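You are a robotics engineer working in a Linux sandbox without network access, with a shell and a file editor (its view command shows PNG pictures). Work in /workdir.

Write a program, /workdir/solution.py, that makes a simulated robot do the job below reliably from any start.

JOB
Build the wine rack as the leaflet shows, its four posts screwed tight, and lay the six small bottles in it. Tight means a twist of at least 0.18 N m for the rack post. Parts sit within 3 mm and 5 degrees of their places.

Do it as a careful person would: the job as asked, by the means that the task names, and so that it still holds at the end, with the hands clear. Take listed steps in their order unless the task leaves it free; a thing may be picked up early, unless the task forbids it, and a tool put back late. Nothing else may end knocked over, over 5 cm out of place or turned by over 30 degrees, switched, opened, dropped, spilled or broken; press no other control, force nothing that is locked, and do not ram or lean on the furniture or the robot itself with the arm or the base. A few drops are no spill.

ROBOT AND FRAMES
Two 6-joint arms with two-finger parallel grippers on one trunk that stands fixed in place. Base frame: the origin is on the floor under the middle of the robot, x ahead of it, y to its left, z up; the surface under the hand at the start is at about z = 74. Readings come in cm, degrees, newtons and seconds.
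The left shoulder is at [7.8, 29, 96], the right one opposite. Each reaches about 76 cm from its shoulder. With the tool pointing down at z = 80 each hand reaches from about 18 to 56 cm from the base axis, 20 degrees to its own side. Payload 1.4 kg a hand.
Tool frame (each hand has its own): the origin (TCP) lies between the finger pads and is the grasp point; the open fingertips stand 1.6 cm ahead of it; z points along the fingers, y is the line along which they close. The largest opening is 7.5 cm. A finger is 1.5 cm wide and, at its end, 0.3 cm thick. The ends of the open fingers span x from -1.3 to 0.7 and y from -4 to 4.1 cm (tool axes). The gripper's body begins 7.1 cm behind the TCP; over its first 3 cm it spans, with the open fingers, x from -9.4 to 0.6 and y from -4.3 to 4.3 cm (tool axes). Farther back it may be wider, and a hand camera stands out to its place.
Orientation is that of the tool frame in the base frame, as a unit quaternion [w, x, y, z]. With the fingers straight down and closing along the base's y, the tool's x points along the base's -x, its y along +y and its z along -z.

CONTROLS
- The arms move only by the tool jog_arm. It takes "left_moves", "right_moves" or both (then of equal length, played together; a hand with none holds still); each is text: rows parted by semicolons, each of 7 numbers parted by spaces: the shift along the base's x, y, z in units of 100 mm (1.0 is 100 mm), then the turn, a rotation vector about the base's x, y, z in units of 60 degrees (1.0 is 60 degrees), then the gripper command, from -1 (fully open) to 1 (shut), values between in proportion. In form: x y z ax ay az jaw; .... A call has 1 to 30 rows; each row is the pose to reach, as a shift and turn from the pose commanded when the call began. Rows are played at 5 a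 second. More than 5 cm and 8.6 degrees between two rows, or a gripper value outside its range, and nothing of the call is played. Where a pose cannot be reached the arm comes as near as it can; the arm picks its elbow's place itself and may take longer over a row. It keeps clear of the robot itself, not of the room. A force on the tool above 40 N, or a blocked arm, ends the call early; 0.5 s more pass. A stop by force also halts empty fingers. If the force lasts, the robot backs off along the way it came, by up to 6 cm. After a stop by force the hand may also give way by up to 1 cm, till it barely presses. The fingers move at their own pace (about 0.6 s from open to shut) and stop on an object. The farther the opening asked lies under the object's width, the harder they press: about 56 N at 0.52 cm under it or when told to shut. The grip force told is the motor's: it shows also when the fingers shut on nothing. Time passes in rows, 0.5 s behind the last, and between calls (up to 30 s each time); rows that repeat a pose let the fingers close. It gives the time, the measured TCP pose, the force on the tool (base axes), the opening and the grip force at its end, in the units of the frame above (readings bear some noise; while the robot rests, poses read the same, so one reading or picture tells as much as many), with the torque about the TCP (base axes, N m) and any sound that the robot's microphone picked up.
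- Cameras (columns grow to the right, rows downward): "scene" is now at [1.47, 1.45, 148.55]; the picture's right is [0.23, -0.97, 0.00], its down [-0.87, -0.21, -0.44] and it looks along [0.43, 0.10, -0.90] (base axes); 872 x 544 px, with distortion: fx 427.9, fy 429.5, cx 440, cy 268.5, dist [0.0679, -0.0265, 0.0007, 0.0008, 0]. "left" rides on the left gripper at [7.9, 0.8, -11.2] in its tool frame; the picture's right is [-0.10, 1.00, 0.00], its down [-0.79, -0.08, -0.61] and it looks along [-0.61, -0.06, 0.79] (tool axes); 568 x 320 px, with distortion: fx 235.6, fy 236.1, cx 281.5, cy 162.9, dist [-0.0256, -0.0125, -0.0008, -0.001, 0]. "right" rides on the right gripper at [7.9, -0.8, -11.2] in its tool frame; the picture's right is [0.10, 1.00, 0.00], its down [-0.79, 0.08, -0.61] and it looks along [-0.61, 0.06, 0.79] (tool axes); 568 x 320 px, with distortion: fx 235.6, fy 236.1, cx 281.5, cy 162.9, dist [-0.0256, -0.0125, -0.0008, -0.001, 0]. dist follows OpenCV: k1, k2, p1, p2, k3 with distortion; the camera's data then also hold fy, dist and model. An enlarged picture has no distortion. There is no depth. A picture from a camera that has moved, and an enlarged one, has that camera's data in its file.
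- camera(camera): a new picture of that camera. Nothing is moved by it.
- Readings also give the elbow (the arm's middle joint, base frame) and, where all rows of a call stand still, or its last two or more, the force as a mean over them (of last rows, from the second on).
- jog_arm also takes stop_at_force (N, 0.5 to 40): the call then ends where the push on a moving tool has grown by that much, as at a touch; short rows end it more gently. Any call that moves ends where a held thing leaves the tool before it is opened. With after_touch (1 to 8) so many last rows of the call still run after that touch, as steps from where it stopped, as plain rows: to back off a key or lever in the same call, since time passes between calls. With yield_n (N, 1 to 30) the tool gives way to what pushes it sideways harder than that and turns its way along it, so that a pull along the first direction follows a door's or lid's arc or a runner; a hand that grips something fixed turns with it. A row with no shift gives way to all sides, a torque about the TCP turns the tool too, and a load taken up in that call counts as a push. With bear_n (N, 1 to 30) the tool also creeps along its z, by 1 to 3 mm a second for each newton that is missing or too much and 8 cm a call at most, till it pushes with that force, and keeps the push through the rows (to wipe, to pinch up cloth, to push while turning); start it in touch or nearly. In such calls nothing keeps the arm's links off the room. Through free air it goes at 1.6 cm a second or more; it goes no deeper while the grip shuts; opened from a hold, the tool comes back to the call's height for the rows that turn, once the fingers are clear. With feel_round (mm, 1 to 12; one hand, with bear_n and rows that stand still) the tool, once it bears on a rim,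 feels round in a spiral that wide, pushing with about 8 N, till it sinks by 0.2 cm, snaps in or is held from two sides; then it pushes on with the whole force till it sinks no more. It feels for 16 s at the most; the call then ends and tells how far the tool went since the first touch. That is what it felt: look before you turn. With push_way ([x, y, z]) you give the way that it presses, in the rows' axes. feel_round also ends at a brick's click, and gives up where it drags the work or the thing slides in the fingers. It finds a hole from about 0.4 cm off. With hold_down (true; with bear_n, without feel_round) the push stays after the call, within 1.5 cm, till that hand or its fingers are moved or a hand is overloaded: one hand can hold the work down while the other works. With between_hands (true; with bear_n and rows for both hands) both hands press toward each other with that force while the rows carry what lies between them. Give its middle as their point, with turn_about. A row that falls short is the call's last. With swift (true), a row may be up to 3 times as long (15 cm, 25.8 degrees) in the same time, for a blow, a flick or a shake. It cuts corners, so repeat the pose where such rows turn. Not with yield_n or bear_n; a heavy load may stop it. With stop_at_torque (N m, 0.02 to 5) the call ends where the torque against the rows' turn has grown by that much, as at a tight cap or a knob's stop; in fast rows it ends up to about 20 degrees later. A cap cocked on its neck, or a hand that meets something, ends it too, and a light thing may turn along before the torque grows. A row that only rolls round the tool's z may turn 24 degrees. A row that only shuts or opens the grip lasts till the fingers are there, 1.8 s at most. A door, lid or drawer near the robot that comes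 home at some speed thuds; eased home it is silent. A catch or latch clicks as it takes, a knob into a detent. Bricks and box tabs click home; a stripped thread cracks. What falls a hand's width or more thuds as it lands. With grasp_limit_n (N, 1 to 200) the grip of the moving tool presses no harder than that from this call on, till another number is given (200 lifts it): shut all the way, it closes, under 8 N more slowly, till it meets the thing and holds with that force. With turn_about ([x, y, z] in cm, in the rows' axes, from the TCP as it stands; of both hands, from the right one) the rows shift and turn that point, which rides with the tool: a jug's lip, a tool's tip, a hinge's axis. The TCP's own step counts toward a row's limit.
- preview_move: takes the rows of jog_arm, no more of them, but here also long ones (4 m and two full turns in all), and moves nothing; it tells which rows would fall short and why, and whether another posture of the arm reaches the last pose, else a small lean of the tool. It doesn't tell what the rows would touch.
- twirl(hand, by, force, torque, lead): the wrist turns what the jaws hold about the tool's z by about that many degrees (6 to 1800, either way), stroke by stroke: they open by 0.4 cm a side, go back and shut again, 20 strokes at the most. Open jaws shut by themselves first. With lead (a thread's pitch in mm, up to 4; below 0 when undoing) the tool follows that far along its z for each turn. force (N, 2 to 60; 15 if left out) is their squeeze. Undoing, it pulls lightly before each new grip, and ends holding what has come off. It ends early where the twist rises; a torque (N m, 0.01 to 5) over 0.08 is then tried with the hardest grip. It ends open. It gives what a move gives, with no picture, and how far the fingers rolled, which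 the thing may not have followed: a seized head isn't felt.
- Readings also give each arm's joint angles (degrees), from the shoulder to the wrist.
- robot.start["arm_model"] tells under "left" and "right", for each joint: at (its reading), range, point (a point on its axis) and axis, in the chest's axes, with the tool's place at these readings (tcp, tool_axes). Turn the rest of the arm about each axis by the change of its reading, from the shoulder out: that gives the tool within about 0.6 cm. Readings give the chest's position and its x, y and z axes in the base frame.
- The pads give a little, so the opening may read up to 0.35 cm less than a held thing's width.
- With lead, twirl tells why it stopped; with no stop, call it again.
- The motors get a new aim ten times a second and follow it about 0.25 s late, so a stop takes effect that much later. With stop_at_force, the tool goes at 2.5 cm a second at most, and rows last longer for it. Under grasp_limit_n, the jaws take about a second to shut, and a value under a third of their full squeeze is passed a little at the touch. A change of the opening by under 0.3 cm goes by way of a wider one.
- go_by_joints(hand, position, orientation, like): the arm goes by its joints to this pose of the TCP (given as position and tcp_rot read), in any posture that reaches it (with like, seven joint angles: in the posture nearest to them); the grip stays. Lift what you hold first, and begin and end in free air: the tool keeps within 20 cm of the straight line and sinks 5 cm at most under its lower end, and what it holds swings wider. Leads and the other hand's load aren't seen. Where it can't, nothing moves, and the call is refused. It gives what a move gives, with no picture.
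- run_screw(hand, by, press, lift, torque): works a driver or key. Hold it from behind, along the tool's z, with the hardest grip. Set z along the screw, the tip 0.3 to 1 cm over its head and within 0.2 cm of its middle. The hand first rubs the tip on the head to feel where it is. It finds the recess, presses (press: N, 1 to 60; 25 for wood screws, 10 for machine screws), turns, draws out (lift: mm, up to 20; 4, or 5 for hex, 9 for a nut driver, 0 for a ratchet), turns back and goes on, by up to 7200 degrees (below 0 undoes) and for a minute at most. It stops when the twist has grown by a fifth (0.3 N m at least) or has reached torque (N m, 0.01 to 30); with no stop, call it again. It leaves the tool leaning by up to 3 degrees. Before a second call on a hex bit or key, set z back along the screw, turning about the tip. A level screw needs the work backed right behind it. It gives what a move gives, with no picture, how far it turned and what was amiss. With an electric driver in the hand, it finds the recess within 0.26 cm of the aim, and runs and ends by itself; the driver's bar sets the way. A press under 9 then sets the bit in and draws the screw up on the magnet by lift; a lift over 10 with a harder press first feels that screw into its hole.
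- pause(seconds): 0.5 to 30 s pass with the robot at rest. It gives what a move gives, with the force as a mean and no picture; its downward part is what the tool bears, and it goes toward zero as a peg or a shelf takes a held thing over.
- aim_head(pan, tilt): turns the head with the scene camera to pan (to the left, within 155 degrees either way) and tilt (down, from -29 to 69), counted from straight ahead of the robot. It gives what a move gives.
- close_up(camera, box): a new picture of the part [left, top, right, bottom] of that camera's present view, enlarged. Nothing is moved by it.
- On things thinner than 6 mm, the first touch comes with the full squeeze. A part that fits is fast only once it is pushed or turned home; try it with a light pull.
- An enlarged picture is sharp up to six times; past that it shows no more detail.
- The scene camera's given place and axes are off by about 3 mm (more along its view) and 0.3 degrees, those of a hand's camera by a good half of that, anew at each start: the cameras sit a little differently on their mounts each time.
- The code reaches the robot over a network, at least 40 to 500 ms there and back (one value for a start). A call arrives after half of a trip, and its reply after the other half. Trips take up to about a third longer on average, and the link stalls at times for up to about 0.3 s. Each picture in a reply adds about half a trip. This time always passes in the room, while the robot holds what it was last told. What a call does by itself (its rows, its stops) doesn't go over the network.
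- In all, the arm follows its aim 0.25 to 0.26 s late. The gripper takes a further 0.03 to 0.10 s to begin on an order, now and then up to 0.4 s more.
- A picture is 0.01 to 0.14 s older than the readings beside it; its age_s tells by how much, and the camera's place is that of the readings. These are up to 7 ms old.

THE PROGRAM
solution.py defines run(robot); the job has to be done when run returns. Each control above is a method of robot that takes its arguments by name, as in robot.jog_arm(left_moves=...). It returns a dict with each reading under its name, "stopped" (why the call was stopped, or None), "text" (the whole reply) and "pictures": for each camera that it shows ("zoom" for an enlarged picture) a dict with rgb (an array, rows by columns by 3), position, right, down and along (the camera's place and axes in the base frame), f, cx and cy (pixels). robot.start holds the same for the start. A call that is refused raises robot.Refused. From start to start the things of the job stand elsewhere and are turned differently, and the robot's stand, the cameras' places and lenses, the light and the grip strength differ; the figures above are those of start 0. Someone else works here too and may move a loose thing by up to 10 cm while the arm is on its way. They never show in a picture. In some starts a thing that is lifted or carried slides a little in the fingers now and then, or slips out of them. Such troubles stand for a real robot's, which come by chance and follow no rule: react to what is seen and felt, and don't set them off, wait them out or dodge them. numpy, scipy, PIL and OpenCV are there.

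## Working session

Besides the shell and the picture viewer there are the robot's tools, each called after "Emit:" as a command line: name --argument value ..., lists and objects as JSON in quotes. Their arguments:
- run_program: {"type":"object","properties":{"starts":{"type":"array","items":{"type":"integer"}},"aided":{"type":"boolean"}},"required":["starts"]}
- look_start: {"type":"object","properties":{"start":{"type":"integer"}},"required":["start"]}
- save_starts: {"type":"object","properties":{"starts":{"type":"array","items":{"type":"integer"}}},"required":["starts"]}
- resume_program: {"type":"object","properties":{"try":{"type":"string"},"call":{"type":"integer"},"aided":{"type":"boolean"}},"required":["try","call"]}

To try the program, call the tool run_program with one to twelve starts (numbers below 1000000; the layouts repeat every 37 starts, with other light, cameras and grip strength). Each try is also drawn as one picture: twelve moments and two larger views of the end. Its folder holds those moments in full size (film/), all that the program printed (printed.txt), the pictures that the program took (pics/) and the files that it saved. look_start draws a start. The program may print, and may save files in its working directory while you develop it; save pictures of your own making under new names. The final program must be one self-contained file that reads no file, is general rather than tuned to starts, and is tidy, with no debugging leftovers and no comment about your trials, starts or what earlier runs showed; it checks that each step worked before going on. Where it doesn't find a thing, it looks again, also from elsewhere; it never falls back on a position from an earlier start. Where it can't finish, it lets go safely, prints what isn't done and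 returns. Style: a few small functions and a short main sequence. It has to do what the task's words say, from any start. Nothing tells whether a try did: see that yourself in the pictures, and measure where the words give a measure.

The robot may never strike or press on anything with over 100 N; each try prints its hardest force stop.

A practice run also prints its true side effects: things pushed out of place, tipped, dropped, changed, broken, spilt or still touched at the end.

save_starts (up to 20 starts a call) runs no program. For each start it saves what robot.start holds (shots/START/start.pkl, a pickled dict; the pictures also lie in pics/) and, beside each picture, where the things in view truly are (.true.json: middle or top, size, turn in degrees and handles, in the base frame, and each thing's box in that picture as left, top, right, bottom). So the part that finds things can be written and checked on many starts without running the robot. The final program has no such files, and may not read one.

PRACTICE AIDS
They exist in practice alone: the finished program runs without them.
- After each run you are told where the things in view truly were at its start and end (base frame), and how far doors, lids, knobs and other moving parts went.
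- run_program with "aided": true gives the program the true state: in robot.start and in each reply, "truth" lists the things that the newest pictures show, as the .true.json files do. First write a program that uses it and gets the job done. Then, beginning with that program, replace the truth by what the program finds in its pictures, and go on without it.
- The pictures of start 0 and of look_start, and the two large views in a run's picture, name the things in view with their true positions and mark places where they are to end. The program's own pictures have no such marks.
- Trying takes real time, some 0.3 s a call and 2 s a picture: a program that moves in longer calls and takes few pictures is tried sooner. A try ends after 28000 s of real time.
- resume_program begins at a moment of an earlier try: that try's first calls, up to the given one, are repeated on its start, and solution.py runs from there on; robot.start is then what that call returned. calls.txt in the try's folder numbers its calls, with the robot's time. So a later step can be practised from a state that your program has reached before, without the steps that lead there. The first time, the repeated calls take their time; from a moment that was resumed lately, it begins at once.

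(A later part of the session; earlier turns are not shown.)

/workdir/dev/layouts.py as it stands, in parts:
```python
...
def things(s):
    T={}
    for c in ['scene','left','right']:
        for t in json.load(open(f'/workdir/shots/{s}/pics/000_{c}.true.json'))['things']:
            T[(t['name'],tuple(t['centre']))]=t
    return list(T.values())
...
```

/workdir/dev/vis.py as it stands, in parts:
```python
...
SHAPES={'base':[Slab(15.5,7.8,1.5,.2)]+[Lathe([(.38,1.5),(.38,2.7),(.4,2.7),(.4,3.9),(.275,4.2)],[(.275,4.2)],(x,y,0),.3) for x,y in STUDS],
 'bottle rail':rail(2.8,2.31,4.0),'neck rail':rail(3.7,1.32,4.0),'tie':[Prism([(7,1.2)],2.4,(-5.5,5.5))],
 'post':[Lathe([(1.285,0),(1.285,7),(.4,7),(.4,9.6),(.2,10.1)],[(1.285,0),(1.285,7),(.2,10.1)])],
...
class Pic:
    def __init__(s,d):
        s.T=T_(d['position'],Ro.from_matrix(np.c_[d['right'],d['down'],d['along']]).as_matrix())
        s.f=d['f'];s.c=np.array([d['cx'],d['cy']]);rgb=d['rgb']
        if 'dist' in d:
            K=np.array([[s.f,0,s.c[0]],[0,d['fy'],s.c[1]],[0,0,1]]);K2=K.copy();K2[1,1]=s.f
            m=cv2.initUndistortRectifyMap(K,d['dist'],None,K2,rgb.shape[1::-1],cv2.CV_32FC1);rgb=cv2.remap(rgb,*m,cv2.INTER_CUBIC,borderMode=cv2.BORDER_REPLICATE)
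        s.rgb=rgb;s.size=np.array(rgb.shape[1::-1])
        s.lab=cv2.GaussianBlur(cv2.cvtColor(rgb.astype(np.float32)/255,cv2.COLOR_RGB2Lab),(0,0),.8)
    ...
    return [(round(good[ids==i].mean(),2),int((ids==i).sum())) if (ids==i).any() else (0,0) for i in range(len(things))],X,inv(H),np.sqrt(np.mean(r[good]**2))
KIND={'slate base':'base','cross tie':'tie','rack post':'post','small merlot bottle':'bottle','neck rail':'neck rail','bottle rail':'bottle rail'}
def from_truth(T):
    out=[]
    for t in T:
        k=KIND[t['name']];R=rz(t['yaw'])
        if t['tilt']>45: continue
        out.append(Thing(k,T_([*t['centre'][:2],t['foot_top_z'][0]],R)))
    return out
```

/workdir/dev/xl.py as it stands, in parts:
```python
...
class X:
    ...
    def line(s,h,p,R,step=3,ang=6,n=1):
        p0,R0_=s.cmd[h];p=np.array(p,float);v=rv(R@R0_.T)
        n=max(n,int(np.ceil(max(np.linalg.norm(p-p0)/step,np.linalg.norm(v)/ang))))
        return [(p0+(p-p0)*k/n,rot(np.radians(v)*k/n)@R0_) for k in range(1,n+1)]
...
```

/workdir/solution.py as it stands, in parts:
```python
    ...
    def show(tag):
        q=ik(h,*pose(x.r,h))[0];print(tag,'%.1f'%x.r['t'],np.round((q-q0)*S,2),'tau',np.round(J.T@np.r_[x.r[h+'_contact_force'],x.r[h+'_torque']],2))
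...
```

View /workdir/dev/t.png

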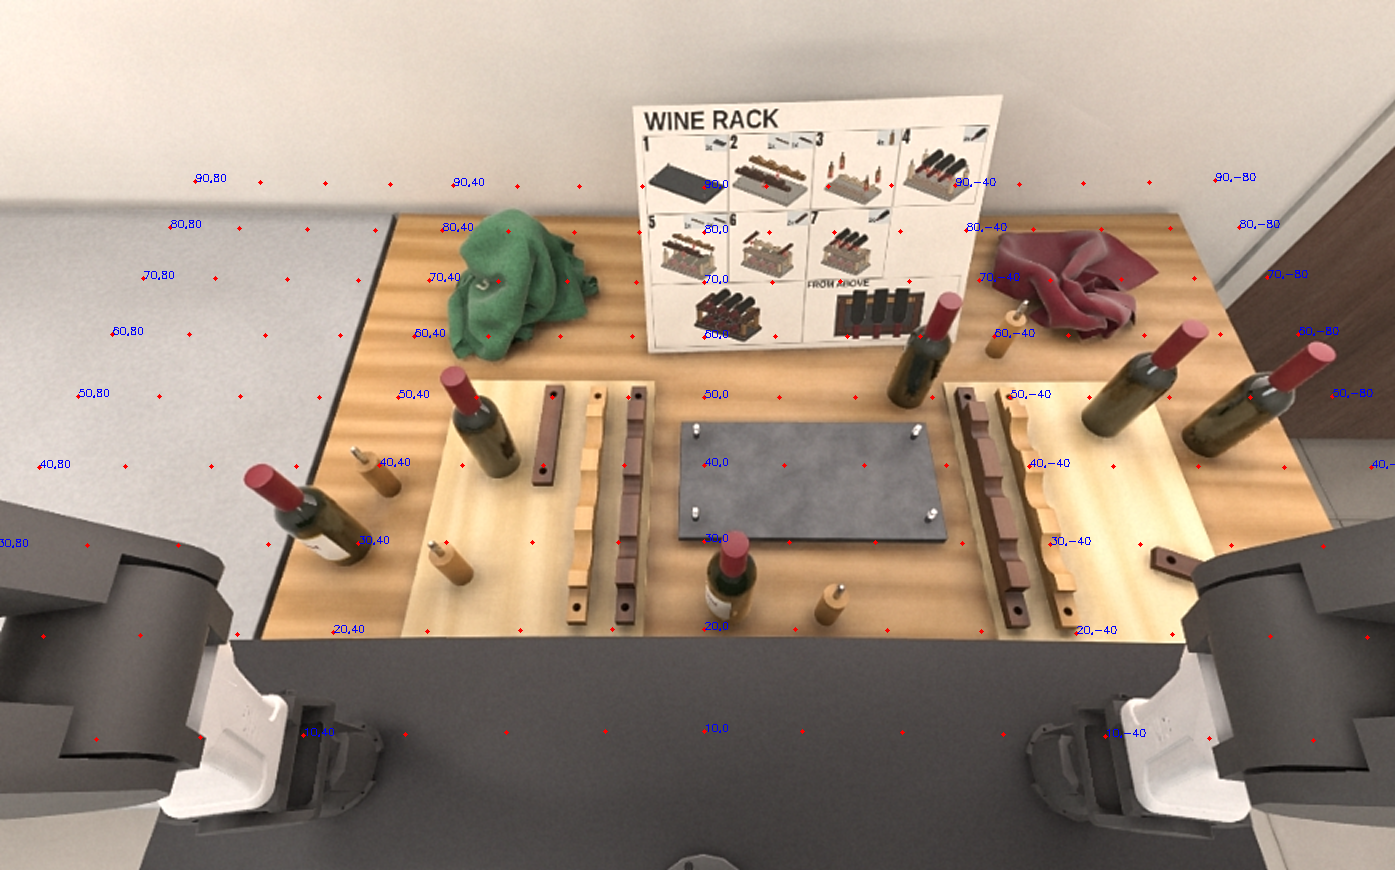

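```bash
mkdir -p /workdir/src && cd /workdir/src && cat > a_geometry.py <<'E'
"""Builds the wine rack and lays the six bottles in it. Lengths are in cm, angles in degrees."""
import itertools

import cv2
import numpy as np
from scipy import ndimage
from scipy.spatial.transform import Rotation

inv, norm = np.linalg.inv, np.linalg.norm
RNG = np.random.default_rng(0)
TABLE = 74.0
UP = np.array([0.0, 0.0, 1.0])
TWIST_UNITS = np.array([1, 1, 1, *np.radians([1, 1, 1])])


class Trouble(Exception):
    """A step did not work as planned."""


# ---------------------------------------------------------------- poses (4 x 4, or stacks of them)

def unit(v):
    return v / np.maximum(norm(v, axis=-1, keepdims=True), 1e-12)


def shift(x=0.0, y=0.0, z=0.0):
    p = np.stack(np.broadcast_arrays(x, y, z), -1)
    T = np.tile(np.eye(4), p.shape[:-1] + (1, 1))
    T[..., :3, 3] = p
    return T


def turn(axis, degrees):
    a = np.radians(degrees)
    i, j = {'x': (1, 2), 'y': (2, 0), 'z': (0, 1)}[axis]
    T = np.tile(np.eye(4), np.shape(a) + (1, 1))
    T[..., i, i] = T[..., j, j] = np.cos(a)
    T[..., j, i], T[..., i, j] = np.sin(a), -np.sin(a)
    return T


def apply(T, P):
    return P @ np.swapaxes(T[..., :3, :3], -1, -2) + (T[:3, 3] if T.ndim == 2 else T[..., None, :3, 3])


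def twist(x, centre):
    """The motion that shifts centre by x[:3] and turns about it by the rotation vector x[3:] (radians)."""
    T = shift(*(centre + x[..., :3]).T)
    T[..., :3, :3] = Rotation.from_rotvec(x[..., 3:]).as_matrix()
    return T @ shift(*-centre)


def between(A, B):
    """The twist about A's origin that takes pose A to pose B."""
    R = B[..., :3, :3] @ np.swapaxes(A[..., :3, :3], -1, -2)
    return np.concatenate([B[..., :3, 3] - A[..., :3, 3], Rotation.from_matrix(R).as_rotvec()], -1)


def apart(A, B):
    d = between(A, B)
    return norm(d[..., :3], axis=-1), np.degrees(norm(d[..., 3:], axis=-1))


def straight(A, B, step=1.0, angle=3.0):
    """Poses from A (left out) to B."""
    cm, deg = apart(A, B)
    n = int(max(cm / step, deg / angle)) + 1
    return twist(np.outer(np.arange(1, n + 1) / n, between(A, B)), A[:3, 3]) @ A


def heading(v):
    return np.degrees(np.arctan2(v[..., 1], v[..., 0]))


def spread(cm, deg):
    """Covariance of a twist from its standard deviations."""
    return np.diag((np.r_[np.broadcast_to(cm, 3), np.broadcast_to(deg, 3)] * TWIST_UNITS) ** 2)


# ---------------------------------------------------------------- the arms' kinematics

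SIDE = {'left': 1, 'right': -1}
LOWEST = np.array([-148, -88, 2, -88, 2, -118.0])
HIGHEST = np.array([173, 118, 175, 88, 178, 118.0])
UPPER_ARM, FOREARM, WRIST, TOOL = 26.4, (24.5, 0, 6), 7.4, np.array([4.4, 0, 16.63])


def links(side, q):
    """Frames of shoulder, elbow, forearm's end, wrist and tool."""
    q = np.moveaxis(q, -1, 0)
    shoulder = shift(6, 30 * side, 96) @ turn('z', -side * q[0]) @ shift(2) @ turn('y', q[1])
    elbow = shoulder @ shift(z=UPPER_ARM) @ turn('y', q[2] - 90)
    knuckle = elbow @ shift(*FOREARM) @ turn('y', q[3])
    wrist = knuckle @ shift(WRIST)
    tool = wrist @ turn('z', side * (q[4] - 90)) @ turn('x', -side * q[5]) @ turn('y', 90) @ shift(*TOOL)
    return shoulder, elbow, knuckle, wrist, tool


def forward(side, q):
    return links(side, q)[-1]


def inverse(side, T):
    """Joint angles for tool poses, and how many degrees they keep from the limits (below 0: out of reach)."""
    w = T[..., :3, 3] - T[..., :3, :3] @ TOOL - [6, 30 * side, 96]
    M = turn('z', -heading(w)) @ T @ turn('y', -90)
    pitch = np.arctan2(-M[..., 2, 0], M[..., 0, 0])
    r = np.hypot(w[..., 0], w[..., 1]) - WRIST * np.cos(pitch) - 2
    z = w[..., 2] + WRIST * np.sin(pitch)
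    d, fore = np.hypot(r, z), norm(FOREARM)
    bend = np.arccos(np.clip((d * d - UPPER_ARM ** 2 - fore ** 2) / (2 * UPPER_ARM * fore), -1, 1))
    q2 = np.arctan2(r, z) - np.arctan2(fore * np.sin(bend), UPPER_ARM + fore * np.cos(bend))
    q3 = bend + np.arctan2(FOREARM[2], FOREARM[0])
    q = np.degrees(np.stack([-side * np.radians(heading(w)), q2, q3, pitch - q2 - q3 + np.pi / 2,
                             side * np.arcsin(np.clip(M[..., 1, 0], -1, 1)) + np.pi / 2,
                             side * np.arctan2(M[..., 1, 2], M[..., 1, 1])], -1))
    return q, np.minimum(np.minimum(q - LOWEST, HIGHEST - q).min(-1), 8 * (UPPER_ARM + fore - d))


def jacobian(side, q):
    """Twist of the tool for one degree of each joint."""
    return between(forward(side, q), forward(side, q + 0.01 * np.eye(6))).T * 100
E
cat > b_shapes.py <<'E'


# ---------------------------------------------------------------- shapes: distance, edges and balls that fill them

def along(corners, step):
    """Points and their directions along a polyline."""
    points, ways = [], []
    corners = np.array(corners, float)
    for a, b in zip(corners[:-1], corners[1:]):
        n = max(1, round(norm(b - a) / step))
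        points += [a + (b - a) * (k + 0.5) / n for k in range(n)]
        ways += [unit(b - a)] * n
    return np.array(points), np.array(ways)


def ring(centre, radius, n):
    a = (np.arange(n) + 0.5) * 2 * np.pi / n
    return np.c_[np.cos(a), np.sin(a), 0 * a] * radius + centre, np.c_[-np.sin(a), np.cos(a), 0 * a]


def joined(lines):
    return tuple(map(np.vstack, zip(*lines)))


class Section:
    """Signed distance from a plane outline."""
    CELL, PAD = 0.04, 9

    def __init__(self, outline):
        outline = np.array(outline, float)
        self.low = outline.min(0) - self.PAD
        inside = np.zeros(((outline.max(0) + self.PAD - self.low) / self.CELL).astype(int)[::-1], np.uint8)
        cv2.fillPoly(inside, [np.round((outline - self.low) / self.CELL).astype(np.int32)], 1)
        self.table = (ndimage.distance_transform_edt(1 - inside) - ndimage.distance_transform_edt(inside) + 0.5) * self.CELL

    def __call__(self, a, b):
        i = np.clip(((b - self.low[1]) / self.CELL + 0.5).astype(int), 0, self.table.shape[0] - 1)
        j = np.clip(((a - self.low[0]) / self.CELL + 0.5).astype(int), 0, self.table.shape[1] - 1)
        return self.table[i, j]


class Bar:
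    """A bar along x with a hole at each end; top is the outline of its upper side for x >= 0."""

    def __init__(self, top, width, hole):
        top = [(-x, z) for x, z in top[::-1] if x > 0] + list(top)
        outline = np.array([(top[0][0], 0)] + top + [(top[-1][0], 0)], float)
        self.half, self.section = width / 2, Section(outline)
        lines = [along([(x, y, z) for x, z in [*outline, outline[0]]], 0.5) for y in (-self.half, self.half)]
        for a, b, c in zip(np.roll(outline, 1, 0), outline, np.roll(outline, -1, 0)):
            if unit(b - a) @ unit(c - b) < 0.8:
                lines.append(along([(b[0], -self.half, b[1]), (b[0], self.half, b[1])], 0.35))
        self.lines = joined(lines + [ring((x, 0, z), 0.465, 16) for x in (-hole, hole) for z in (top[0][1], 0)])

    def dist(self, P):
        a, b = self.section(P[..., 0], P[..., 2]), np.abs(P[..., 1]) - self.half
        return np.where((a > 0) & (b > 0), np.hypot(a, b), np.maximum(a, b))

    def edges(self, eye):
        return self.lines


class Lathe:
    """A turned shape about z; side and rims are (radius, height)."""

    def __init__(self, side, rims, step, at=(0, 0, 0)):
        self.at, self.section = np.array(at, float), Section([(-r, z) for r, z in side[::-1]] + side)
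        points, ways = along(side, step)
        self.side = np.c_[points, ways][ways[:, 1] > 0.3]
        self.rims = joined([ring((0, 0, z), r, max(10, int(6.3 * r / step))) for r, z in rims])

    def dist(self, P):
        P = P - self.at
        return self.section(np.hypot(P[..., 0], P[..., 1]), P[..., 2])

    def edges(self, eye):
        eye = eye - self.at
        r, z, dr, dz = self.side.T
        c = (r + dr / dz * (eye[2] - z)) / (np.hypot(*eye[:2]) + 1e-9)
        seen = np.abs(c) < 0.97
        r, z, dr, dz = np.tile(self.side[seen].T, 2)
        a = np.arctan2(eye[1], eye[0]) + np.r_[np.arccos(c[seen]), -np.arccos(c[seen])]
        outline = np.c_[r * np.cos(a), r * np.sin(a), z], np.c_[dr * np.cos(a), dr * np.sin(a), dz]
        P, D = joined([outline, self.rims])
        return P + self.at, D


class Slab:
    """A box with rounded edges that stands on z = 0."""

    def __init__(self, size, radius):
        self.half, self.radius, self.mid = np.array(size) / 2 - radius, radius, UP * size[2] / 2
        x, y, z = self.half
        self.lines = joined([along([(x, y, h), (-x, y, h), (-x, -y, h), (x, -y, h), (x, y, h)], 0.7) for h in (-z, z)])
        self.out = np.sign(self.lines[0]) * np.isclose(np.abs(self.lines[0]), self.half)

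    def dist(self, P):
        d = np.abs(P - self.mid) - self.half
        return norm(np.maximum(d, 0), axis=-1) + np.minimum(d.max(-1), 0) - self.radius

    def edges(self, eye):
        P, D = self.lines[0] + self.mid, self.lines[1]
        n = unit(np.cross(D, eye - P))
        n *= np.sign((n * self.out).sum(1))[:, None]
        seen = (n * self.out >= 0).all(1)
        return (P + self.radius * n)[seen], D[seen]


class Kind:
    """What all things of one sort share. balls are rows of x, y, z and radius."""

    def __init__(self, name, size, shapes, balls=()):
        self.name, self.size, self.shapes, self.balls = name, np.array(size, float), shapes, np.array(balls, float)
        self.round = isinstance(shapes[0], Lathe)
        self.middle = UP * size[2] / 2


def rail_kind(name, height, notch):
    radius = np.hypot(notch, 4 - height)
    a = np.linspace(-1, 1, 9) * np.arcsin(notch / radius)
    arc = np.c_[radius * np.sin(a), 4 - radius * np.cos(a)]
    top = [*arc[4:], *(arc + [7.5, 0]), (11.5, height), (11.5, TAB), (15, TAB)]
    balls = [(x, 0, 0.9, 1.1) for x in np.linspace(-14.2, 14.2, 21)] + [(x, 0, height - 1, 1.2) for x in np.linspace(-10.6, 10.6, 15)]
    return Kind(name, (30, 2, height), [Bar(top, 2, 13.5)], balls)


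SLAB, TAB, POST_BODY, STUD_TOP, BOTTLE_AXIS = 1.5, 1.6, 7.0, 4.2, 3.9
STUDS = [(x, y) for x in (-13.5, 13.5) for y in (-5.5, 5.5)]
BASE = Kind('base', (31, 15.6, STUD_TOP), [Slab((31, 15.6, SLAB), 0.2)] + [
    Lathe([(0.38, SLAB), (0.38, 2.7), (0.4, 2.7), (0.4, 3.9), (0.28, STUD_TOP)], [(0.28, STUD_TOP)], 0.3, (x, y, 0)) for x, y in STUDS],
    [(x, y, 1, 1.2) for x in np.linspace(-14.5, 14.5, 13) for y in np.linspace(-6.8, 6.8, 7)])
BOTTLE_RAIL, NECK_RAIL = rail_kind('bottle rail', 2.8, 2.31), rail_kind('neck rail', 3.7, 1.32)
TIE = Kind('cross tie', (14, 2.4, 1.2), [Bar([(7, 1.2)], 2.4, 5.5)],
           [(x, y, 0.6, 0.7) for x in np.linspace(-6.4, 6.4, 11) for y in (-0.6, 0.6)])
POST = Kind('post', (2.6, 2.6, 10.1), [Lathe([(1.285, 0), (1.285, POST_BODY), (0.39, POST_BODY), (0.39, 9.6), (0.2, 10.1)],
                                             [(1.285, 0), (1.285, POST_BODY), (0.2, 10.1)], 0.4)],
            [(0, 0, z, 1.35) for z in np.linspace(1.1, 6, 5)] + [(0, 0, z, 0.5) for z in (7.8, 8.7, 9.6)])
BOTTLE = Kind('bottle', (5, 5, 18.5), [Lathe([(2.5, 0), (2.5, 10.6), (2.3, 11.5), (1.7, 12.3), (1.22, 13), (1.22, 18.5)],
                                             [(2.5, 0.15), (1.22, 13), (1.22, 18.5)], 0.6)],
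              [(0, 0, z, 2.55) for z in np.linspace(2.4, 10, 6)] + [(0, 0, z, 1.3) for z in np.linspace(13, 17.5, 4)]
              + [(*p[:2], 0.9, 0.9) for p in ring((0, 0, 0), 1.6, 8)[0]])


class Thing:
    def __init__(self, kind, T):
        self.kind, self.T = kind, T

    @property
    def middle(self):
        return apply(self.T, self.kind.middle)

    def dist(self, P, horizon=8.0):
        """Signed distance of points from the thing, at most horizon."""
        P = apply(inv(self.T), P)
        box = np.abs(P - self.kind.middle) - self.kind.size / 2
        near = np.maximum(np.maximum(box[..., 0], box[..., 1]), box[..., 2]) < horizon
        d = np.full(near.shape, horizon)
        if near.any():
            d[near] = np.minimum(np.min([shape.dist(P[near]) for shape in self.kind.shapes], 0), horizon)
        return d

    def edges(self, eye, others=()):
        """Points and directions of the edges that show from eye, in the thing's own frame."""
        P, D = joined([shape.edges(apply(inv(self.T), eye)) for shape in self.kind.shapes])
        W = apply(self.T, P)
        rays = W[:, None] + unit(eye - W)[:, None] * np.geomspace(0.25, 22, 26)[:, None]
        seen = self.dist(rays, 0.1).min(1) > -0.045
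        for other in others:
            if other is not self and norm(other.middle - self.middle) < 14 + (norm(other.kind.size) + norm(self.kind.size)) / 2:
                seen[seen] = other.dist(rays[seen], 0.1).min(1) > -0.02
        return P[seen], D[seen]
E
cat > c_vision.py <<'E'


# ---------------------------------------------------------------- pictures, and fitting the things' edges to them

DIRECTIONS = 12


class Picture:
    """An undistorted picture. T is its camera's pose; hidden marks the pixels that show the robot."""

    def __init__(self, rgb, T, f, centre):
        self.rgb, self.T, self.f, self.centre = rgb, T, f, np.array(centre, float)
        self.size = np.array(rgb.shape[1::-1])
        self.lab = cv2.GaussianBlur(cv2.cvtColor(rgb.astype(np.float32) / 255, cv2.COLOR_RGB2Lab), (0, 0), 0.8)
        self.hidden = np.zeros(rgb.shape[:2], np.uint8)
        self.distances = None

    @property
    def eye(self):
        return self.T[:3, 3]

    def pixels(self, P):
        C = apply(inv(self.T), P)
        return C[..., :2] / np.maximum(C[..., 2:], 0.05) * self.f + self.centre

    def shows(self, u):
        k = np.clip(u + 0.5, 0, self.size - 1).astype(int)
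        return ((u > 3) & (u < self.size - 4)).all(-1) & (self.hidden[k[..., 1], k[..., 0]] == 0)

    def hide(self, P):
        hull = cv2.convexHull(np.clip(self.pixels(P), -9999, 9999).astype(np.int32))
        cv2.fillConvexPoly(self.hidden, hull, 1)
        cv2.polylines(self.hidden, [hull], True, 1, 6)

    def project(self, T, P, D):
        """Those edge points of a thing at T that show: places, pixels and the edges' normals in the picture."""
        P, D = apply(T, P), D @ T[:3, :3].T
        u = self.pixels(P)
        ok = self.shows(u)
        way = unit(self.pixels(P[ok] + 0.01 * D[ok]) - u[ok])
        return P[ok], u[ok], way[:, ::-1] * [-1, 1]

    def pull(self, P, n):
        """How many pixels each point moves along its normal for a cm in x, y and z."""
        C = apply(inv(self.T), P)
        return np.c_[n, -(n * C[:, :2]).sum(1) / C[:, 2]] * self.f / C[:, 2:] @ self.T[:3, :3].T

    def sample(self, u):
        u = u.astype(np.float32)
        return cv2.remap(self.lab, u[..., 0], u[..., 1], cv2.INTER_LINEAR, borderMode=cv2.BORDER_REPLICATE)

    def nearest_edge(self, u, n, reach):
        """Offset of the likeliest edge along each normal, and its weight (0: none)."""
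        k = np.arange(-2 * int(2.5 * reach + 3), 2 * int(2.5 * reach + 3) + 1) / 2
        a, b, c = (self.sample(u[:, None] + n[:, None] * k[:, None] + aside * n[:, None, ::-1] * [1, -1]) for aside in (-1.2, 0, 1.2))
        mean = (a + b + c) / 3
        slope = norm(mean[:, 4:] - mean[:, :-4], axis=2) / 2 - 0.2 * norm(c - a, axis=2)[:, 2:-2]
        k, before, peak, after = k[3:-3], slope[:, :-2], slope[:, 1:-1], slope[:, 2:]
        merit = np.where((peak > before) & (peak >= after) & (peak > 0.8), np.minimum(peak, 5) * np.exp(-0.5 * (k / reach) ** 2), 0)
        best = np.arange(len(u)), merit.argmax(1)
        found = merit[best] > 0
        bend = np.minimum(before[best] - 2 * peak[best] + after[best], -1e-6)
        return (k[best[1]] + 0.25 * (before[best] - after[best]) / bend) * found, np.minimum(peak[best] / 3, 1) * found

    def edge_distances(self):
        """For each direction, every pixel's distance from the nearest edge whose normal points that way."""
        if self.distances is None:
            gx, gy = (cv2.Sobel(self.lab, cv2.CV_32F, *k) / 8 for k in ((1, 0), (0, 1)))
            a, b = (gx * gx - gy * gy).sum(2), 2 * (gx * gy).sum(2)
            angle, strength = np.arctan2(b, a) / 2, 100 * np.hypot(a, b) ** 0.5
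            edge = cv2.Canny((strength * np.cos(angle)).astype(np.int16), (strength * np.sin(angle)).astype(np.int16), 120, 220, L2gradient=True) > 0
            way = angle * DIRECTIONS / np.pi + DIRECTIONS / 2
            self.distances = np.stack([cv2.distanceTransform(
                np.uint8(~edge | (np.abs((way - k) % DIRECTIONS - DIRECTIONS / 2) > 1.1)), cv2.DIST_L2, 3) for k in range(DIRECTIONS)])
        return self.distances


def direction(n):
    return np.round(heading(n) * DIRECTIONS / 180).astype(int) % DIRECTIONS


def search(picture, things, others, centre, cov, tries=3000):
    """The motion of the things, within cov, that best lays their edges on the picture's."""
    P, _, n = joined([picture.project(t.T, *t.edges(picture.eye, others)) for t in things])
    if len(P) < 10:
        return np.eye(4)
    some = RNG.permutation(len(P))[:220]
    P, way, scale = P[some], direction(n[some]), np.linalg.cholesky(cov).T
    X = np.vstack([np.zeros(6), RNG.normal(size=(tries, 6))])
    for keep, width in ((40, 10), (40, 7), (20, 5), (20, 3.5), (10, 2.5), (10, 2)):
        u = picture.pixels(apply(twist(X @ scale, centre), P))
        k = np.clip(u + 0.5, 0, picture.size - 1).astype(int)
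        match = np.where(picture.shows(u), 1 / (1 + (picture.edge_distances()[way, k[..., 1], k[..., 0]] / width) ** 2), 0.3)
        best = X[np.argsort(0.002 * (X ** 2).sum(1) - match.mean(1))[:keep]]
        n = tries // 3
        X = np.vstack([best, best[RNG.integers(keep, size=n)] + RNG.normal(size=(n, 6)) * RNG.uniform(0.2, 1, (n, 1)) * width / 35])
    return twist(best[0] @ scale, centre)


def adjust(pictures, things, others, groups, reaches=(4, 3, 2, 1.5, 1.2, 1.2)):
    """Moves groups (members, centre, cov) of cameras or things so that the things' edges meet the pictures'.

    Gives the groups' twists and their covariance."""
    prior = np.zeros((6 * len(groups),) * 2)
    for k, (_, _, cov) in enumerate(groups):
        prior[6 * k:6 * k + 6, 6 * k:6 * k + 6] = inv(cov)
    total, firmness = np.zeros(len(prior)), prior
    for count, reach in enumerate(reaches):
        if count % 3 == 0:
            edges = [(p, t, t.edges(p.eye, others)) for p in pictures for t in things]
        rows = []
        for p, t, lines in edges:
            P, u, n = p.project(t.T, *lines)
            if len(P):
                g = p.pull(P, n)
                rows.append(np.column_stack([*p.nearest_edge(u, n, reach)] + [
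                    ((t in members) - (p in members)) * np.c_[g, np.cross(P - centre, g)] for members, centre, _ in groups]))
        if not rows:
            break
        rows = np.vstack(rows)
        offset, weight, J, x = rows[:, 0], rows[:, 1], rows[:, 2:], np.zeros(len(prior))
        for width in (0.8, 0.8, 0.4, 0.4, 0.4, 0.4):
            w = weight / (1 + ((offset - J @ x) / (reach * width)) ** 2) ** 2
            firmness = J.T @ (J * w[:, None]) + prior
            x = np.linalg.solve(firmness, J.T @ (w * offset) - prior @ total)
        total += x
        for k, (members, centre, _) in enumerate(groups):
            for member in members:
                member.T = twist(x[6 * k:6 * k + 6], centre) @ member.T
    return total, inv(firmness)


def support(picture, thing, others):
    """The share of a thing's edge points that lie on edges of the picture, and how many of them show."""
    P, u, n = picture.project(thing.T, *thing.edges(picture.eye, others))
    if not len(P):
        return 0.0, 0
    offset, weight = picture.nearest_edge(u, n, 1.5)
    slack = np.maximum(1.2, 0.05 * norm(picture.pull(P, n), axis=1))
    return np.mean((weight > 0) & (np.abs(offset) < slack)), len(P)
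E
cd /workdir/src; python - <<'E'
import time
t=time.time()
exec(open('a_geometry.py').read()+open('b_shapes.py').read()+open('c_vision.py').read());print(time.time()-t)
import sys;sys.path.insert(0,'../dev');import kin
for h,s in SIDE.items():
  for k in range(3):
    q=RNG.uniform([-60,0,40,-60,30,-100],[60,60,140,60,150,100]);p,R=kin.fk(h,q);T=forward(s,q);print(np.abs(T[:3,3]-p).max(),np.abs(T[:3,:3]-R).max(),inverse(s,T)[0]-q)
print(jacobian(1,q))
E
```

```text
0.8583548069000244
2.842170943040401e-14 2.220446049250313e-16 [ 0. -0.  0.  0.  0.  0.]
1.4210854715202004e-14 2.7755575615628914e-16 [-0.  0.  0. -0.  0. -0.]
1.4210854715202004e-14 3.3306690738754696e-16 [ 0. -0.  0. -0.  0.  0.]
1.4210854715202004e-14 3.608224830031759e-16 [ 0.  0. -0.  0.  0. -0.]
1.4210854715202004e-14 3.3306690738754696e-16 [-0. -0.  0.  0.  0. -0.]
7.105427357601002e-15 3.3306690738754696e-16 [ 0. -0.  0. -0.  0.  0.]
[[-0.327  0.431  0.04  -0.144  0.054 -0.03 ]
 [-0.948 -0.179 -0.017  0.06   0.289 -0.053]
 [ 0.    -0.966 -0.784 -0.391  0.015 -0.047]
 [ 0.     0.007  0.007  0.007  0.004 -0.016]
 [-0.     0.016  0.016  0.016 -0.002  0.006]
 [-0.017  0.     0.    -0.     0.017  0.004]]
```

```bash
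cd /workdir/src && cat > d_arm.py <<'E'


# ---------------------------------------------------------------- the robot

PARK = np.array([-130, -20, 110, 65, 90, 0.0])
WIDE = 7.5


class Link:
    """Calls the robot's controls and keeps the newest readings."""

    def __init__(self, robot):
        self.robot, self.now = robot, robot.start

    def __call__(self, control, **arguments):
        try:
            reply = getattr(self.robot, control)(**arguments)
        except self.robot.Refused as why:
            raise Trouble(f'{control} was refused: {why}') from None
        self.now = {**self.now, **reply}
        return reply

    def picture(self, camera, box):
        shot = next(iter(self('close_up', camera=camera, box=[int(v) for v in box])['pictures'].values()))
        T = shift(*shot['position'])
        T[:3, :3] = Rotation.from_matrix(np.c_[shot['right'], shot['down'], shot['along']]).as_matrix()
        return Picture(shot['rgb'], T, shot['f'], (shot['cx'], shot['cy']))


def finger_section(z):
    """A finger's least x and its thickness at z (tool axes)."""
    return np.interp(z, [-6.5, -2.5, 1.6], [-9.4, -3.6, -0.8]), np.interp(z, [-6.5, -2.5, 1.6], [2.4, 1.1, 0.3])


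def hand_balls(side, width):
    """Balls that fill the hand (tool frame); those far from the pads include some slack."""
    balls = []
    for z in (1.45, 0.7, -0.2, -1.2, -2.4, -3.7, -5.0, -6.3):
        back, thick = finger_section(z)
        r = thick / 2
        for x in np.linspace(0.7 - r, back + r, int((0.7 - back) / max(0.8, 2 * r)) + 2):
            balls += [(x, way * (width / 2 + r), z, r) for way in (-1, 1)]
    balls += [(x, y, -8.5, 1.8) for x in (-0.7, -3.2, -5.6, -8.1) for y in (-3, -1, 1, 3)]
    balls += [(-4.4, 0, z, 3.8) for z in (-12, -15, -18)] + [(x, 0.5 * side, -13, 1.7) for x in (1, 3.5, 6)]
    return np.array(balls + [(8.8, 0.8 * side, -12.3, 2.4)])


LINK_BALLS = {0: np.array([(0, 0, z, 6) for z in (14, 20, 26)], float),
              1: np.array([(x, 0, 1 + x / 5, 5.5) for x in (5, 10, 15, 20)]),
              2: np.array([(0, 0, 0, 5), (3.7, 0, 1, 4.5)]),
              3: np.array([(0, 0, 0, 4), (0, 0, 4, 4.5), (0, 0, 7, 3.5)])}


class Arm:
    """One arm. Its joints truly stand at reading + offset, and they lag behind their aim by their friction."""

    def __init__(self, link, name):
        self.link, self.name, self.side = link, name, SIDE[name]
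        self.aim, self.jaw = self.reading, WIDE
        self.lag, self.sag = np.array([0.5, 1.1, 1.1, 0.9, 0.9, 0.9]), np.zeros(6)
        self.errors, self.doubt = np.zeros(12), np.diag([2.5 ** 2] * 6 + [0.35 ** 2] * 6)
        self.held, self.grip = None, None

    @property
    def reading(self):
        return np.delete(self.link.now[f'{self.name}_joint angles'], 2)

    @property
    def offset(self):
        return self.errors[:6] + self.errors[6:]

    @property
    def q(self):
        return self.reading + self.offset

    @property
    def T(self):
        return forward(self.side, self.q)

    @property
    def width(self):
        return self.link.now[f'{self.name}_width']

    def joints(self, T):
        return inverse(self.side, T)[0]

    def balls(self, q, width=None, load=None):
        """Centres (one set for each row of q) and radii of the balls that fill arm, hand and load."""
        frames = links(self.side, q)
        hand = hand_balls(self.side, self.width if width is None else width)
        parts = [(frames[k], balls) for k, balls in LINK_BALLS.items()] + [(frames[-1], hand)]
        if load:
            parts.append((frames[-1] @ load[1], load[0].balls))
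        return np.concatenate([apply(T, b[:, :3]) for T, b in parts], -2), np.concatenate([b[:, 3] for _, b in parts])

    def rows(self, aims):
        moves = between(forward(self.side, self.aim), forward(self.side, np.array(aims))) / TWIST_UNITS / [10, 10, 10, 60, 60, 60]
        return ';'.join(' '.join(f'{v:.5f}' for v in (*row, 1 - 2 * self.jaw / WIDE)) for row in moves)

    def paced(self, aims, pace):
        """The aims with more between them, so that no row goes farther than pace cm."""
        out = [self.aim]
        for aim in aims:
            way = forward(self.side, np.linspace(out[-1], aim, 9))
            cm, deg = apart(way[:-1], way[1:])
            out += list(np.linspace(out[-1], aim, 2 + int(8 * max(cm.max() / pace, deg.max() / min(8, 3 * pace))))[1:])
        return out[1:]

    def play(self, aims, pace=3.0, **options):
        """Sends the motors through these aims. Gives why the arm stopped early, or None."""
        aims = self.paced(aims, pace)
        for k in range(0, len(aims), 30):
            stopped = self.link('jog_arm', **{f'{self.name}_moves': self.rows(aims[k:k + 30])}, **options)['stopped']
            self.aim = self.reading if stopped else aims[k:k + 30][-1]
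            self.carry()
            if stopped:
                return stopped

    def carry(self):
        if self.held:
            self.held.T = self.T @ self.grip

    def leads(self, path):
        """Aims that take the joints along the path in spite of their friction."""
        aims, last, lead = [], self.q, self.aim - self.reading
        for q in path:
            moving = np.abs(q - last) > 0.15
            lead = np.where(moving, self.sag + self.lag * np.sign(q - last), lead)
            last = np.where(moving, q, last)
            aims.append(q - self.offset + lead)
        return aims

    def follow(self, path, pace=3.0, **options):
        aims = self.leads(path)
        stopped = self.play(aims + aims[-1:], pace, **options)
        if stopped:
            raise Trouble(f'the {self.name} arm was stopped: {stopped}')

    def glide(self, T, pace=1.2):
        """Takes the tool along a straight line."""
        self.follow(self.joints(straight(self.T, T, pace, 2 * pace)), 1.5 * pace + 1)

    def set_jaw(self, width, **options):
        self.jaw = float(np.clip(width, 0, WIDE))
        return self.play([self.aim] * 3, **options)

    # The joints' errors have a lasting part and one that changes with the posture; both are learnt from pictures.

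    def forget_posture(self, degrees):
        keep = np.r_[np.ones(6), np.full(6, np.exp(-degrees / 40))]
        self.errors *= keep
        self.doubt = self.doubt * np.outer(keep, keep) + np.diag(1 - keep ** 2) * 0.35 ** 2

    def pose_doubt(self):
        H = np.tile(jacobian(self.side, self.q), 2)
        return H, H @ self.doubt @ H.T + spread(0.05, 0.1)

    def learn(self, T, cov):
        """Takes in that the tool was seen at T."""
        for again in (True, False):
            H, before = self.pose_doubt()
            gain = self.doubt @ H.T @ inv(before)
            self.errors += gain @ between(self.T, T)
            if not again:
                left = inv(inv(before) + inv(inv(np.maximum(inv(cov), 0) * 0 + inv(cov)) + spread(0.1, 0.2)))
                self.doubt -= gain @ (before - left) @ gain.T
        self.carry()

    def picture(self):
        """What the hand's camera sees, with the fingers masked."""
        picture = self.link.picture(self.name, (0, 0, 568, 320))
        picture.T = self.T @ inv(forward(self.side, self.reading)) @ picture.T
        for way in (-1, 1):
            for ends in ((1.7, -2.5), (-2.5, -7.1)):
                picture.hide(apply(self.T, np.array([
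                    (x, way * (self.width / 2 + y), z) for z in ends for back, thick in [finger_section(z)] for x in (0.7, back) for y in (0, thick)])))
        picture.hide(apply(self.T, np.array(list(itertools.product((0.8, -9.4), (-4.4, 4.4), (-6.9, -10.1))))))
        return picture
E
python - <<'E'
import re
s=open('/workdir/src/d_arm.py').read()
a=s.index("        for again in (True, False):");b=s.index("        self.carry()\n\n    def picture")
s=s[:a]+'''        for _ in range(2):
            H, before = self.pose_doubt()
            gain = self.doubt @ H.T @ inv(before)
            self.errors += gain @ between(self.T, T)
        after = inv(inv(before) + inv(cov + spread(0.1, 0.2)))
        self.doubt -= gain @ (before - after) @ gain.T
'''+s[b:]
open('/workdir/src/d_arm.py','w').write(s)
E
cat > e_cell.py <<'E'


# ---------------------------------------------------------------- the cell: what is where, looking at it, and moving through it

def block(name, size, T):
    return Thing(Kind(name, size, [Slab(size, 0.05)]), T)


class Cell:
    def __init__(self, robot):
        self.link = Link(robot)
        self.arms = [Arm(self.link, name) for name in SIDE]
        self.things, self.boards = [], []
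        self.fixed = [block('trunk', (40, 82, 30), shift(-4, 0, 60.5)), block('neck', (14, 14, 70), shift(0, 0, 90))]
        self.head, self.head_fix = None, np.eye(4)

    # -------- looking

    def head_picture(self, points, zoom=6.0):
        """An enlarged picture from the head that holds these points, with the arms masked."""
        u = self.head.pixels(points)
        half = np.array([1.6, 1]) * min(272, max(272 / zoom, *(np.ptp(u, axis=0) / [3.2, 2] + 4)))
        middle = np.clip((u.min(0) + u.max(0)) / 2, half, [872, 544] - half)
        picture = self.link.picture('scene', np.r_[middle - half, middle + half])
        picture.T = self.head_fix @ picture.T
        for arm in self.arms:
            centres, radii = arm.balls(arm.q)
            depth = apply(inv(picture.T), centres)[:, 2]
            for u, r in zip(picture.pixels(centres), picture.f * radii / depth):
                cv2.circle(picture.hidden, tuple(u.astype(int)), int(abs(r)) + 3, 1, -1)
        return picture

    # -------- moving

    def gaps(self, centres, radii, skip=()):
        """For the table and each obstacle, how far each set of balls keeps from it."""
        low, high = centres.reshape(-1, 3).min(0) - 9, centres.reshape(-1, 3).max(0) + 9
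        gaps = {None: (centres[..., 2] - TABLE - radii).min(-1)}
        for thing in self.fixed + self.boards + self.things:
            reach = np.abs(thing.T[:3, :3]) @ thing.kind.size / 2
            if thing not in skip and (thing.middle + reach > low).all() and (thing.middle - reach < high).all():
                gaps[thing] = (thing.dist(centres, 9.0) - radii).min(-1)
        return gaps

    def clearance(self, arm, q):
        load = arm.held and (arm.held.kind, arm.grip)
        return np.min(list(self.gaps(*arm.balls(q, None, load), [arm.held]).values()), 0)

    def route(self, arm, goal):
        """Joint angles to pass through to the goal, clear of everything."""
        ends = np.array([arm.q, goal])
        tight = self.clearance(arm, ends)
        weight = np.array([1, 1, 0.8, 0.5, 0.45, 0.3])

        def free(a, b):
            q = np.linspace(a, b, 2 + int(np.abs((b - a) * weight).sum() / 2))
            need = np.minimum(2.2, (tight - 0.3 + 0.05 * np.abs((q[:, None] - ends) * weight).sum(-1)).min(1))
            return (self.clearance(arm, q) > need).all()

        def grow(tree, target):
            near = min(tree, key=lambda path: norm((path[-1] - target) * weight))
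            q = near[-1] + (target - near[-1]) * min(1, 20 / norm((target - near[-1]) * weight))
            if free(near[-1], q):
                tree.append(near + [q])
                return tree[-1]

        if free(*ends):
            return [goal]
        trees = [[ends[0]]], [[goal]]
        for k in range(1200):
            target = ends[0] + RNG.uniform() * (goal - ends[0]) + RNG.normal(size=6) * RNG.uniform(5, 20 + k / 10) - [0, 8, 4, 0, 0, 0]
            new = grow(trees[k % 2], np.clip(target, LOWEST + 6, HIGHEST - 6))
            if new:
                other = min(trees[1 - k % 2], key=lambda path: norm((path[-1] - new[-1]) * weight))
                if free(new[-1], other[-1]):
                    path = (new + other[::-1])[::1 - 2 * (k % 2)]
                    break
        else:
            raise Trouble(f'no free way for the {arm.name} arm')
        for _ in range(25):
            i, j = np.sort(RNG.integers(len(path) - 1, size=2))
            a, b = (path[k] + RNG.uniform() * (path[k + 1] - path[k]) for k in (i, j))
            if i < j and free(a, b):
                path[i + 1:j + 1] = [a, b]
        return path[1:]

    def travel(self, arm, goal):
        arm.forget_posture(norm(goal - arm.q))
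        arm.follow(self.route(arm, goal))
E
cat > /workdir/dev/lab.py <<'E'
"""experiment support: the library plus truth-based set-up and picture dumps"""
import glob,pickle,time,os
for _f in sorted(glob.glob('/workdir/src/[a-z]_*.py')): exec(compile(open(_f).read(),_f,'exec'))
np.set_printoptions(precision=2,suppress=True,linewidth=170)
KINDS={'slate base':BASE,'cross tie':TIE,'rack post':POST,'small merlot bottle':BOTTLE,'neck rail':NECK_RAIL,'bottle rail':BOTTLE_RAIL}
def from_truth(truth):
    return [Thing(KINDS[t['name']],shift(*t['centre'][:2],t['foot_top_z'][0])@turn('z',t['yaw'])) for t in truth if t['tilt']<45]
def overlay(pic,things,k=1.5):
    im=cv2.resize(pic.rgb[...,::-1],None,fx=k,fy=k,interpolation=cv2.INTER_CUBIC)
    for c in cv2.findContours(pic.hidden,cv2.RETR_LIST,cv2.CHAIN_APPROX_NONE)[0]: cv2.polylines(im,[(c*k).astype(np.int32)],True,(255,128,0),1)
    for t in things:
        for p in (pic.project(t.T,*t.edges(pic.eye,things))[1]+.5)*k-.5: cv2.circle(im,tuple(np.round(p*8).astype(int)),8,(0,255,0),-1,cv2.LINE_AA,3)
    return im
_n=[0]
def dump(pic,things,tag,k=1.5):
    _n[0]+=1;cv2.imwrite(f'o{_n[0]:03d}_{tag}.jpg',overlay(pic,things,k))
def tw(A,B): return between(A,B)/TWIST_UNITS
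def setup(robot):
    c=Cell(robot);c.things=from_truth(robot.start['truth'])
    for step in (0,1):
        plans=[a.paced([a.aim+[0,-12,0,-8,0,0] if step==0 else PARK],4) for a in c.arms];n=max(map(len,plans));plans=[p+p[-1:]*(n-len(p)) for p in plans]
        for k in range(0,n,30):
            c.link('jog_arm',**{a.name+'_moves':a.rows(p[k:k+30]) for a,p in zip(c.arms,plans)})
            for a,p in zip(c.arms,plans): a.aim=p[k:k+30][-1]
    c.link('aim_head',pan=0,tilt=60)
    r=c.link('camera',camera='scene');s=r['pictures']['scene'];T=shift(*s['position']);T[:3,:3]=np.c_[s['right'],s['down'],s['along']]
    c.head=Picture(s['rgb'],T,s['f'],(s['cx'],s['cy']));c.things=from_truth(r['truth']);b=c.things[0].T[:3,3]
    pics=[c.head_picture(np.array([[20,b[1]+y,74],[52,b[1]+y,80]]),2.5) for y in (-30,0,30)]
    T0=pics[0].T
    adjust(pics,c.things,c.things,[(pics,T0[:3,3],spread(.4,.4))],(10,8,5,3,2,1.5))
    adjust(pics,c.things,c.things,[(pics,T0[:3,3],spread(.2,.2))]+[([t],t.T[:3,3],spread([.05,.05,.005],[.01,.01,.4])) for t in c.things],(2,1.5,1.2))
    c.head_fix=pics[0].T@inv(T0);c.head.T=c.head_fix@c.head.T
    return c
def look(c,arm,tag='look',thing=None):
    pic=arm.picture();T=arm.T;T0=pic.T;fixed=[t for t in c.things if t is not arm.held and norm(t.middle-T[:3,3])<45]
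    H,cov=arm.pose_doubt()
    G=search(pic,fixed,c.things,T[:3,3],cov*1.5);pic.T=inv(G)@pic.T
    x,post=adjust([pic],fixed,c.things,[([pic],T[:3,3],cov)])
    arm.learn(pic.T@inv(T0)@T,post)
    print(tag,'moved',tw(T,arm.T),'off',arm.offset,'sup',np.round([support(pic,t,c.things)[0] for t in fixed],1))
    if arm.held:
        h=arm.held;G=search(pic,[h],c.things,arm.T[:3,3],spread(.3,2));h.T=G@h.T
        adjust([pic],[h],c.things,[([h],arm.T[:3,3],spread(.3,2))])
        g=inv(arm.T)@h.T;print('  in hand',tw(inv(arm.grip),inv(g)),support(pic,h,c.things));arm.grip=g
    dump(pic,c.things,tag);return pic
def settle(arm,T,n=4,tol=.15):
    for k in range(n):
        q=arm.joints(T);e=tw(T,arm.T);print('   settle',k,e,'dq',arm.q-q,'lead',arm.aim-arm.reading)
        if norm(e[:3])<tol and norm(e[3:])<.6 or k==n-1: break
        arm.follow([q])
E
cat > /workdir/solution.py <<'E'
import sys;sys.path.insert(0,'/workdir/dev')
from lab import *
def wiggle(arm,aim,amp,n=28):
    t=np.arange(1,n+1)[:,None]
    return list(aim+amp*np.sin(2*np.pi*t/np.array([4.3,5.2,6.1,4.7,3.9,7.3])+np.arange(6)))+[aim]
def head_fit(c,th,tag):
    b=c.things[0];pic=c.head_picture(apply(b.T,np.array([(x,y,z) for x in(-16,16) for y in(-8,8) for z in(0,8)])))
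    T0=th.T;G=search(pic,[th],c.things,th.middle,spread(.3,1));th.T=G@th.T
    adjust([pic],[th],c.things,[([th],th.middle,spread(.3,1))]);print('  head',tw(T0,th.T),support(pic,th,c.things));dump(pic,c.things,tag,1);T=th.T;th.T=T0;return T
def holes(T,goal): return apply(inv(goal)@T,np.array([[-13.5,0,0],[13.5,0,0]])).ravel()
def run(robot):
    c=setup(robot);L,R=c.arms;base=c.things[0]
    print('fix',tw(np.eye(4),c.head_fix))
    for arm,kind,y in ((R,BOTTLE_RAIL,5.5),(L,NECK_RAIL,-5.5)):
        rail=min((t for t in c.things if t.kind is kind),key=lambda t:-arm.side*t.middle[1])
        G=shift(-3.75,0,2.3)@turn('y',180)
        arm.set_jaw(4.5)
        c.travel(arm,arm.joints(shift(z=7)@rail.T@G));look(c,arm,'pre')
        arm.glide(shift(z=3)@rail.T@G);settle(arm,shift(z=3)@rail.T@G);look(c,arm,'pre2')
        arm.glide(rail.T@G);settle(arm,rail.T@G)
        arm.set_jaw(0);print('width',arm.width,c.link.now[arm.name+'_finger_force'],tw(rail.T@G,arm.T))
        arm.held,arm.grip=rail,inv(arm.T)@rail.T
        arm.glide(shift(z=7)@arm.T);look(c,arm,'lifted')
        goal=max((base.T@shift(0,y,SLAB)@turn('z',a) for a in(0,180)),key=lambda T:-abs(arm.joints(T@inv(arm.grip))[5]))
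        c.travel(arm,arm.joints(shift(z=7)@goal@inv(arm.grip)));look(c,arm,'over')
        arm.glide(shift(z=3.7)@goal@inv(arm.grip));look(c,arm,'hover');settle(arm,shift(z=3.7)@goal@inv(arm.grip))
        look(c,arm,'hover2');print('holes hand',holes(rail.T,goal),'head',holes(head_fit(c,rail,'hover'),goal))
        arm.glide(shift(z=1.2)@goal@inv(arm.grip),.6)
        print('down',holes(rail.T,goal),c.link.now[arm.name+'_contact_force'],'head',holes(head_fit(c,rail,'down'),goal))
        for k in range(6):
            z=holes(rail.T,goal)[[2,5]].mean()
            aim=arm.joints(shift(z=z-1.3)@goal@inv(arm.grip))-arm.offset
            s=arm.play(wiggle(arm,aim,arm.lag+[.3,.3,.3,.5,.5,1]),4)
            print('wig',k,s,holes(rail.T,goal),c.link.now[arm.name+'_contact_force'],'head',holes(head_fit(c,rail,'wig'),goal))
            if holes(rail.T,goal)[[2,5]].mean()<.3: break
        arm.play([arm.reading]);arm.set_jaw(4.5);arm.held=None
        arm.glide(shift(z=7)@arm.T);print('released',holes(head_fit(c,rail,'rel'),goal));rail.T=goal
        c.travel(arm,PARK)
E
```

```text
(no output)
```

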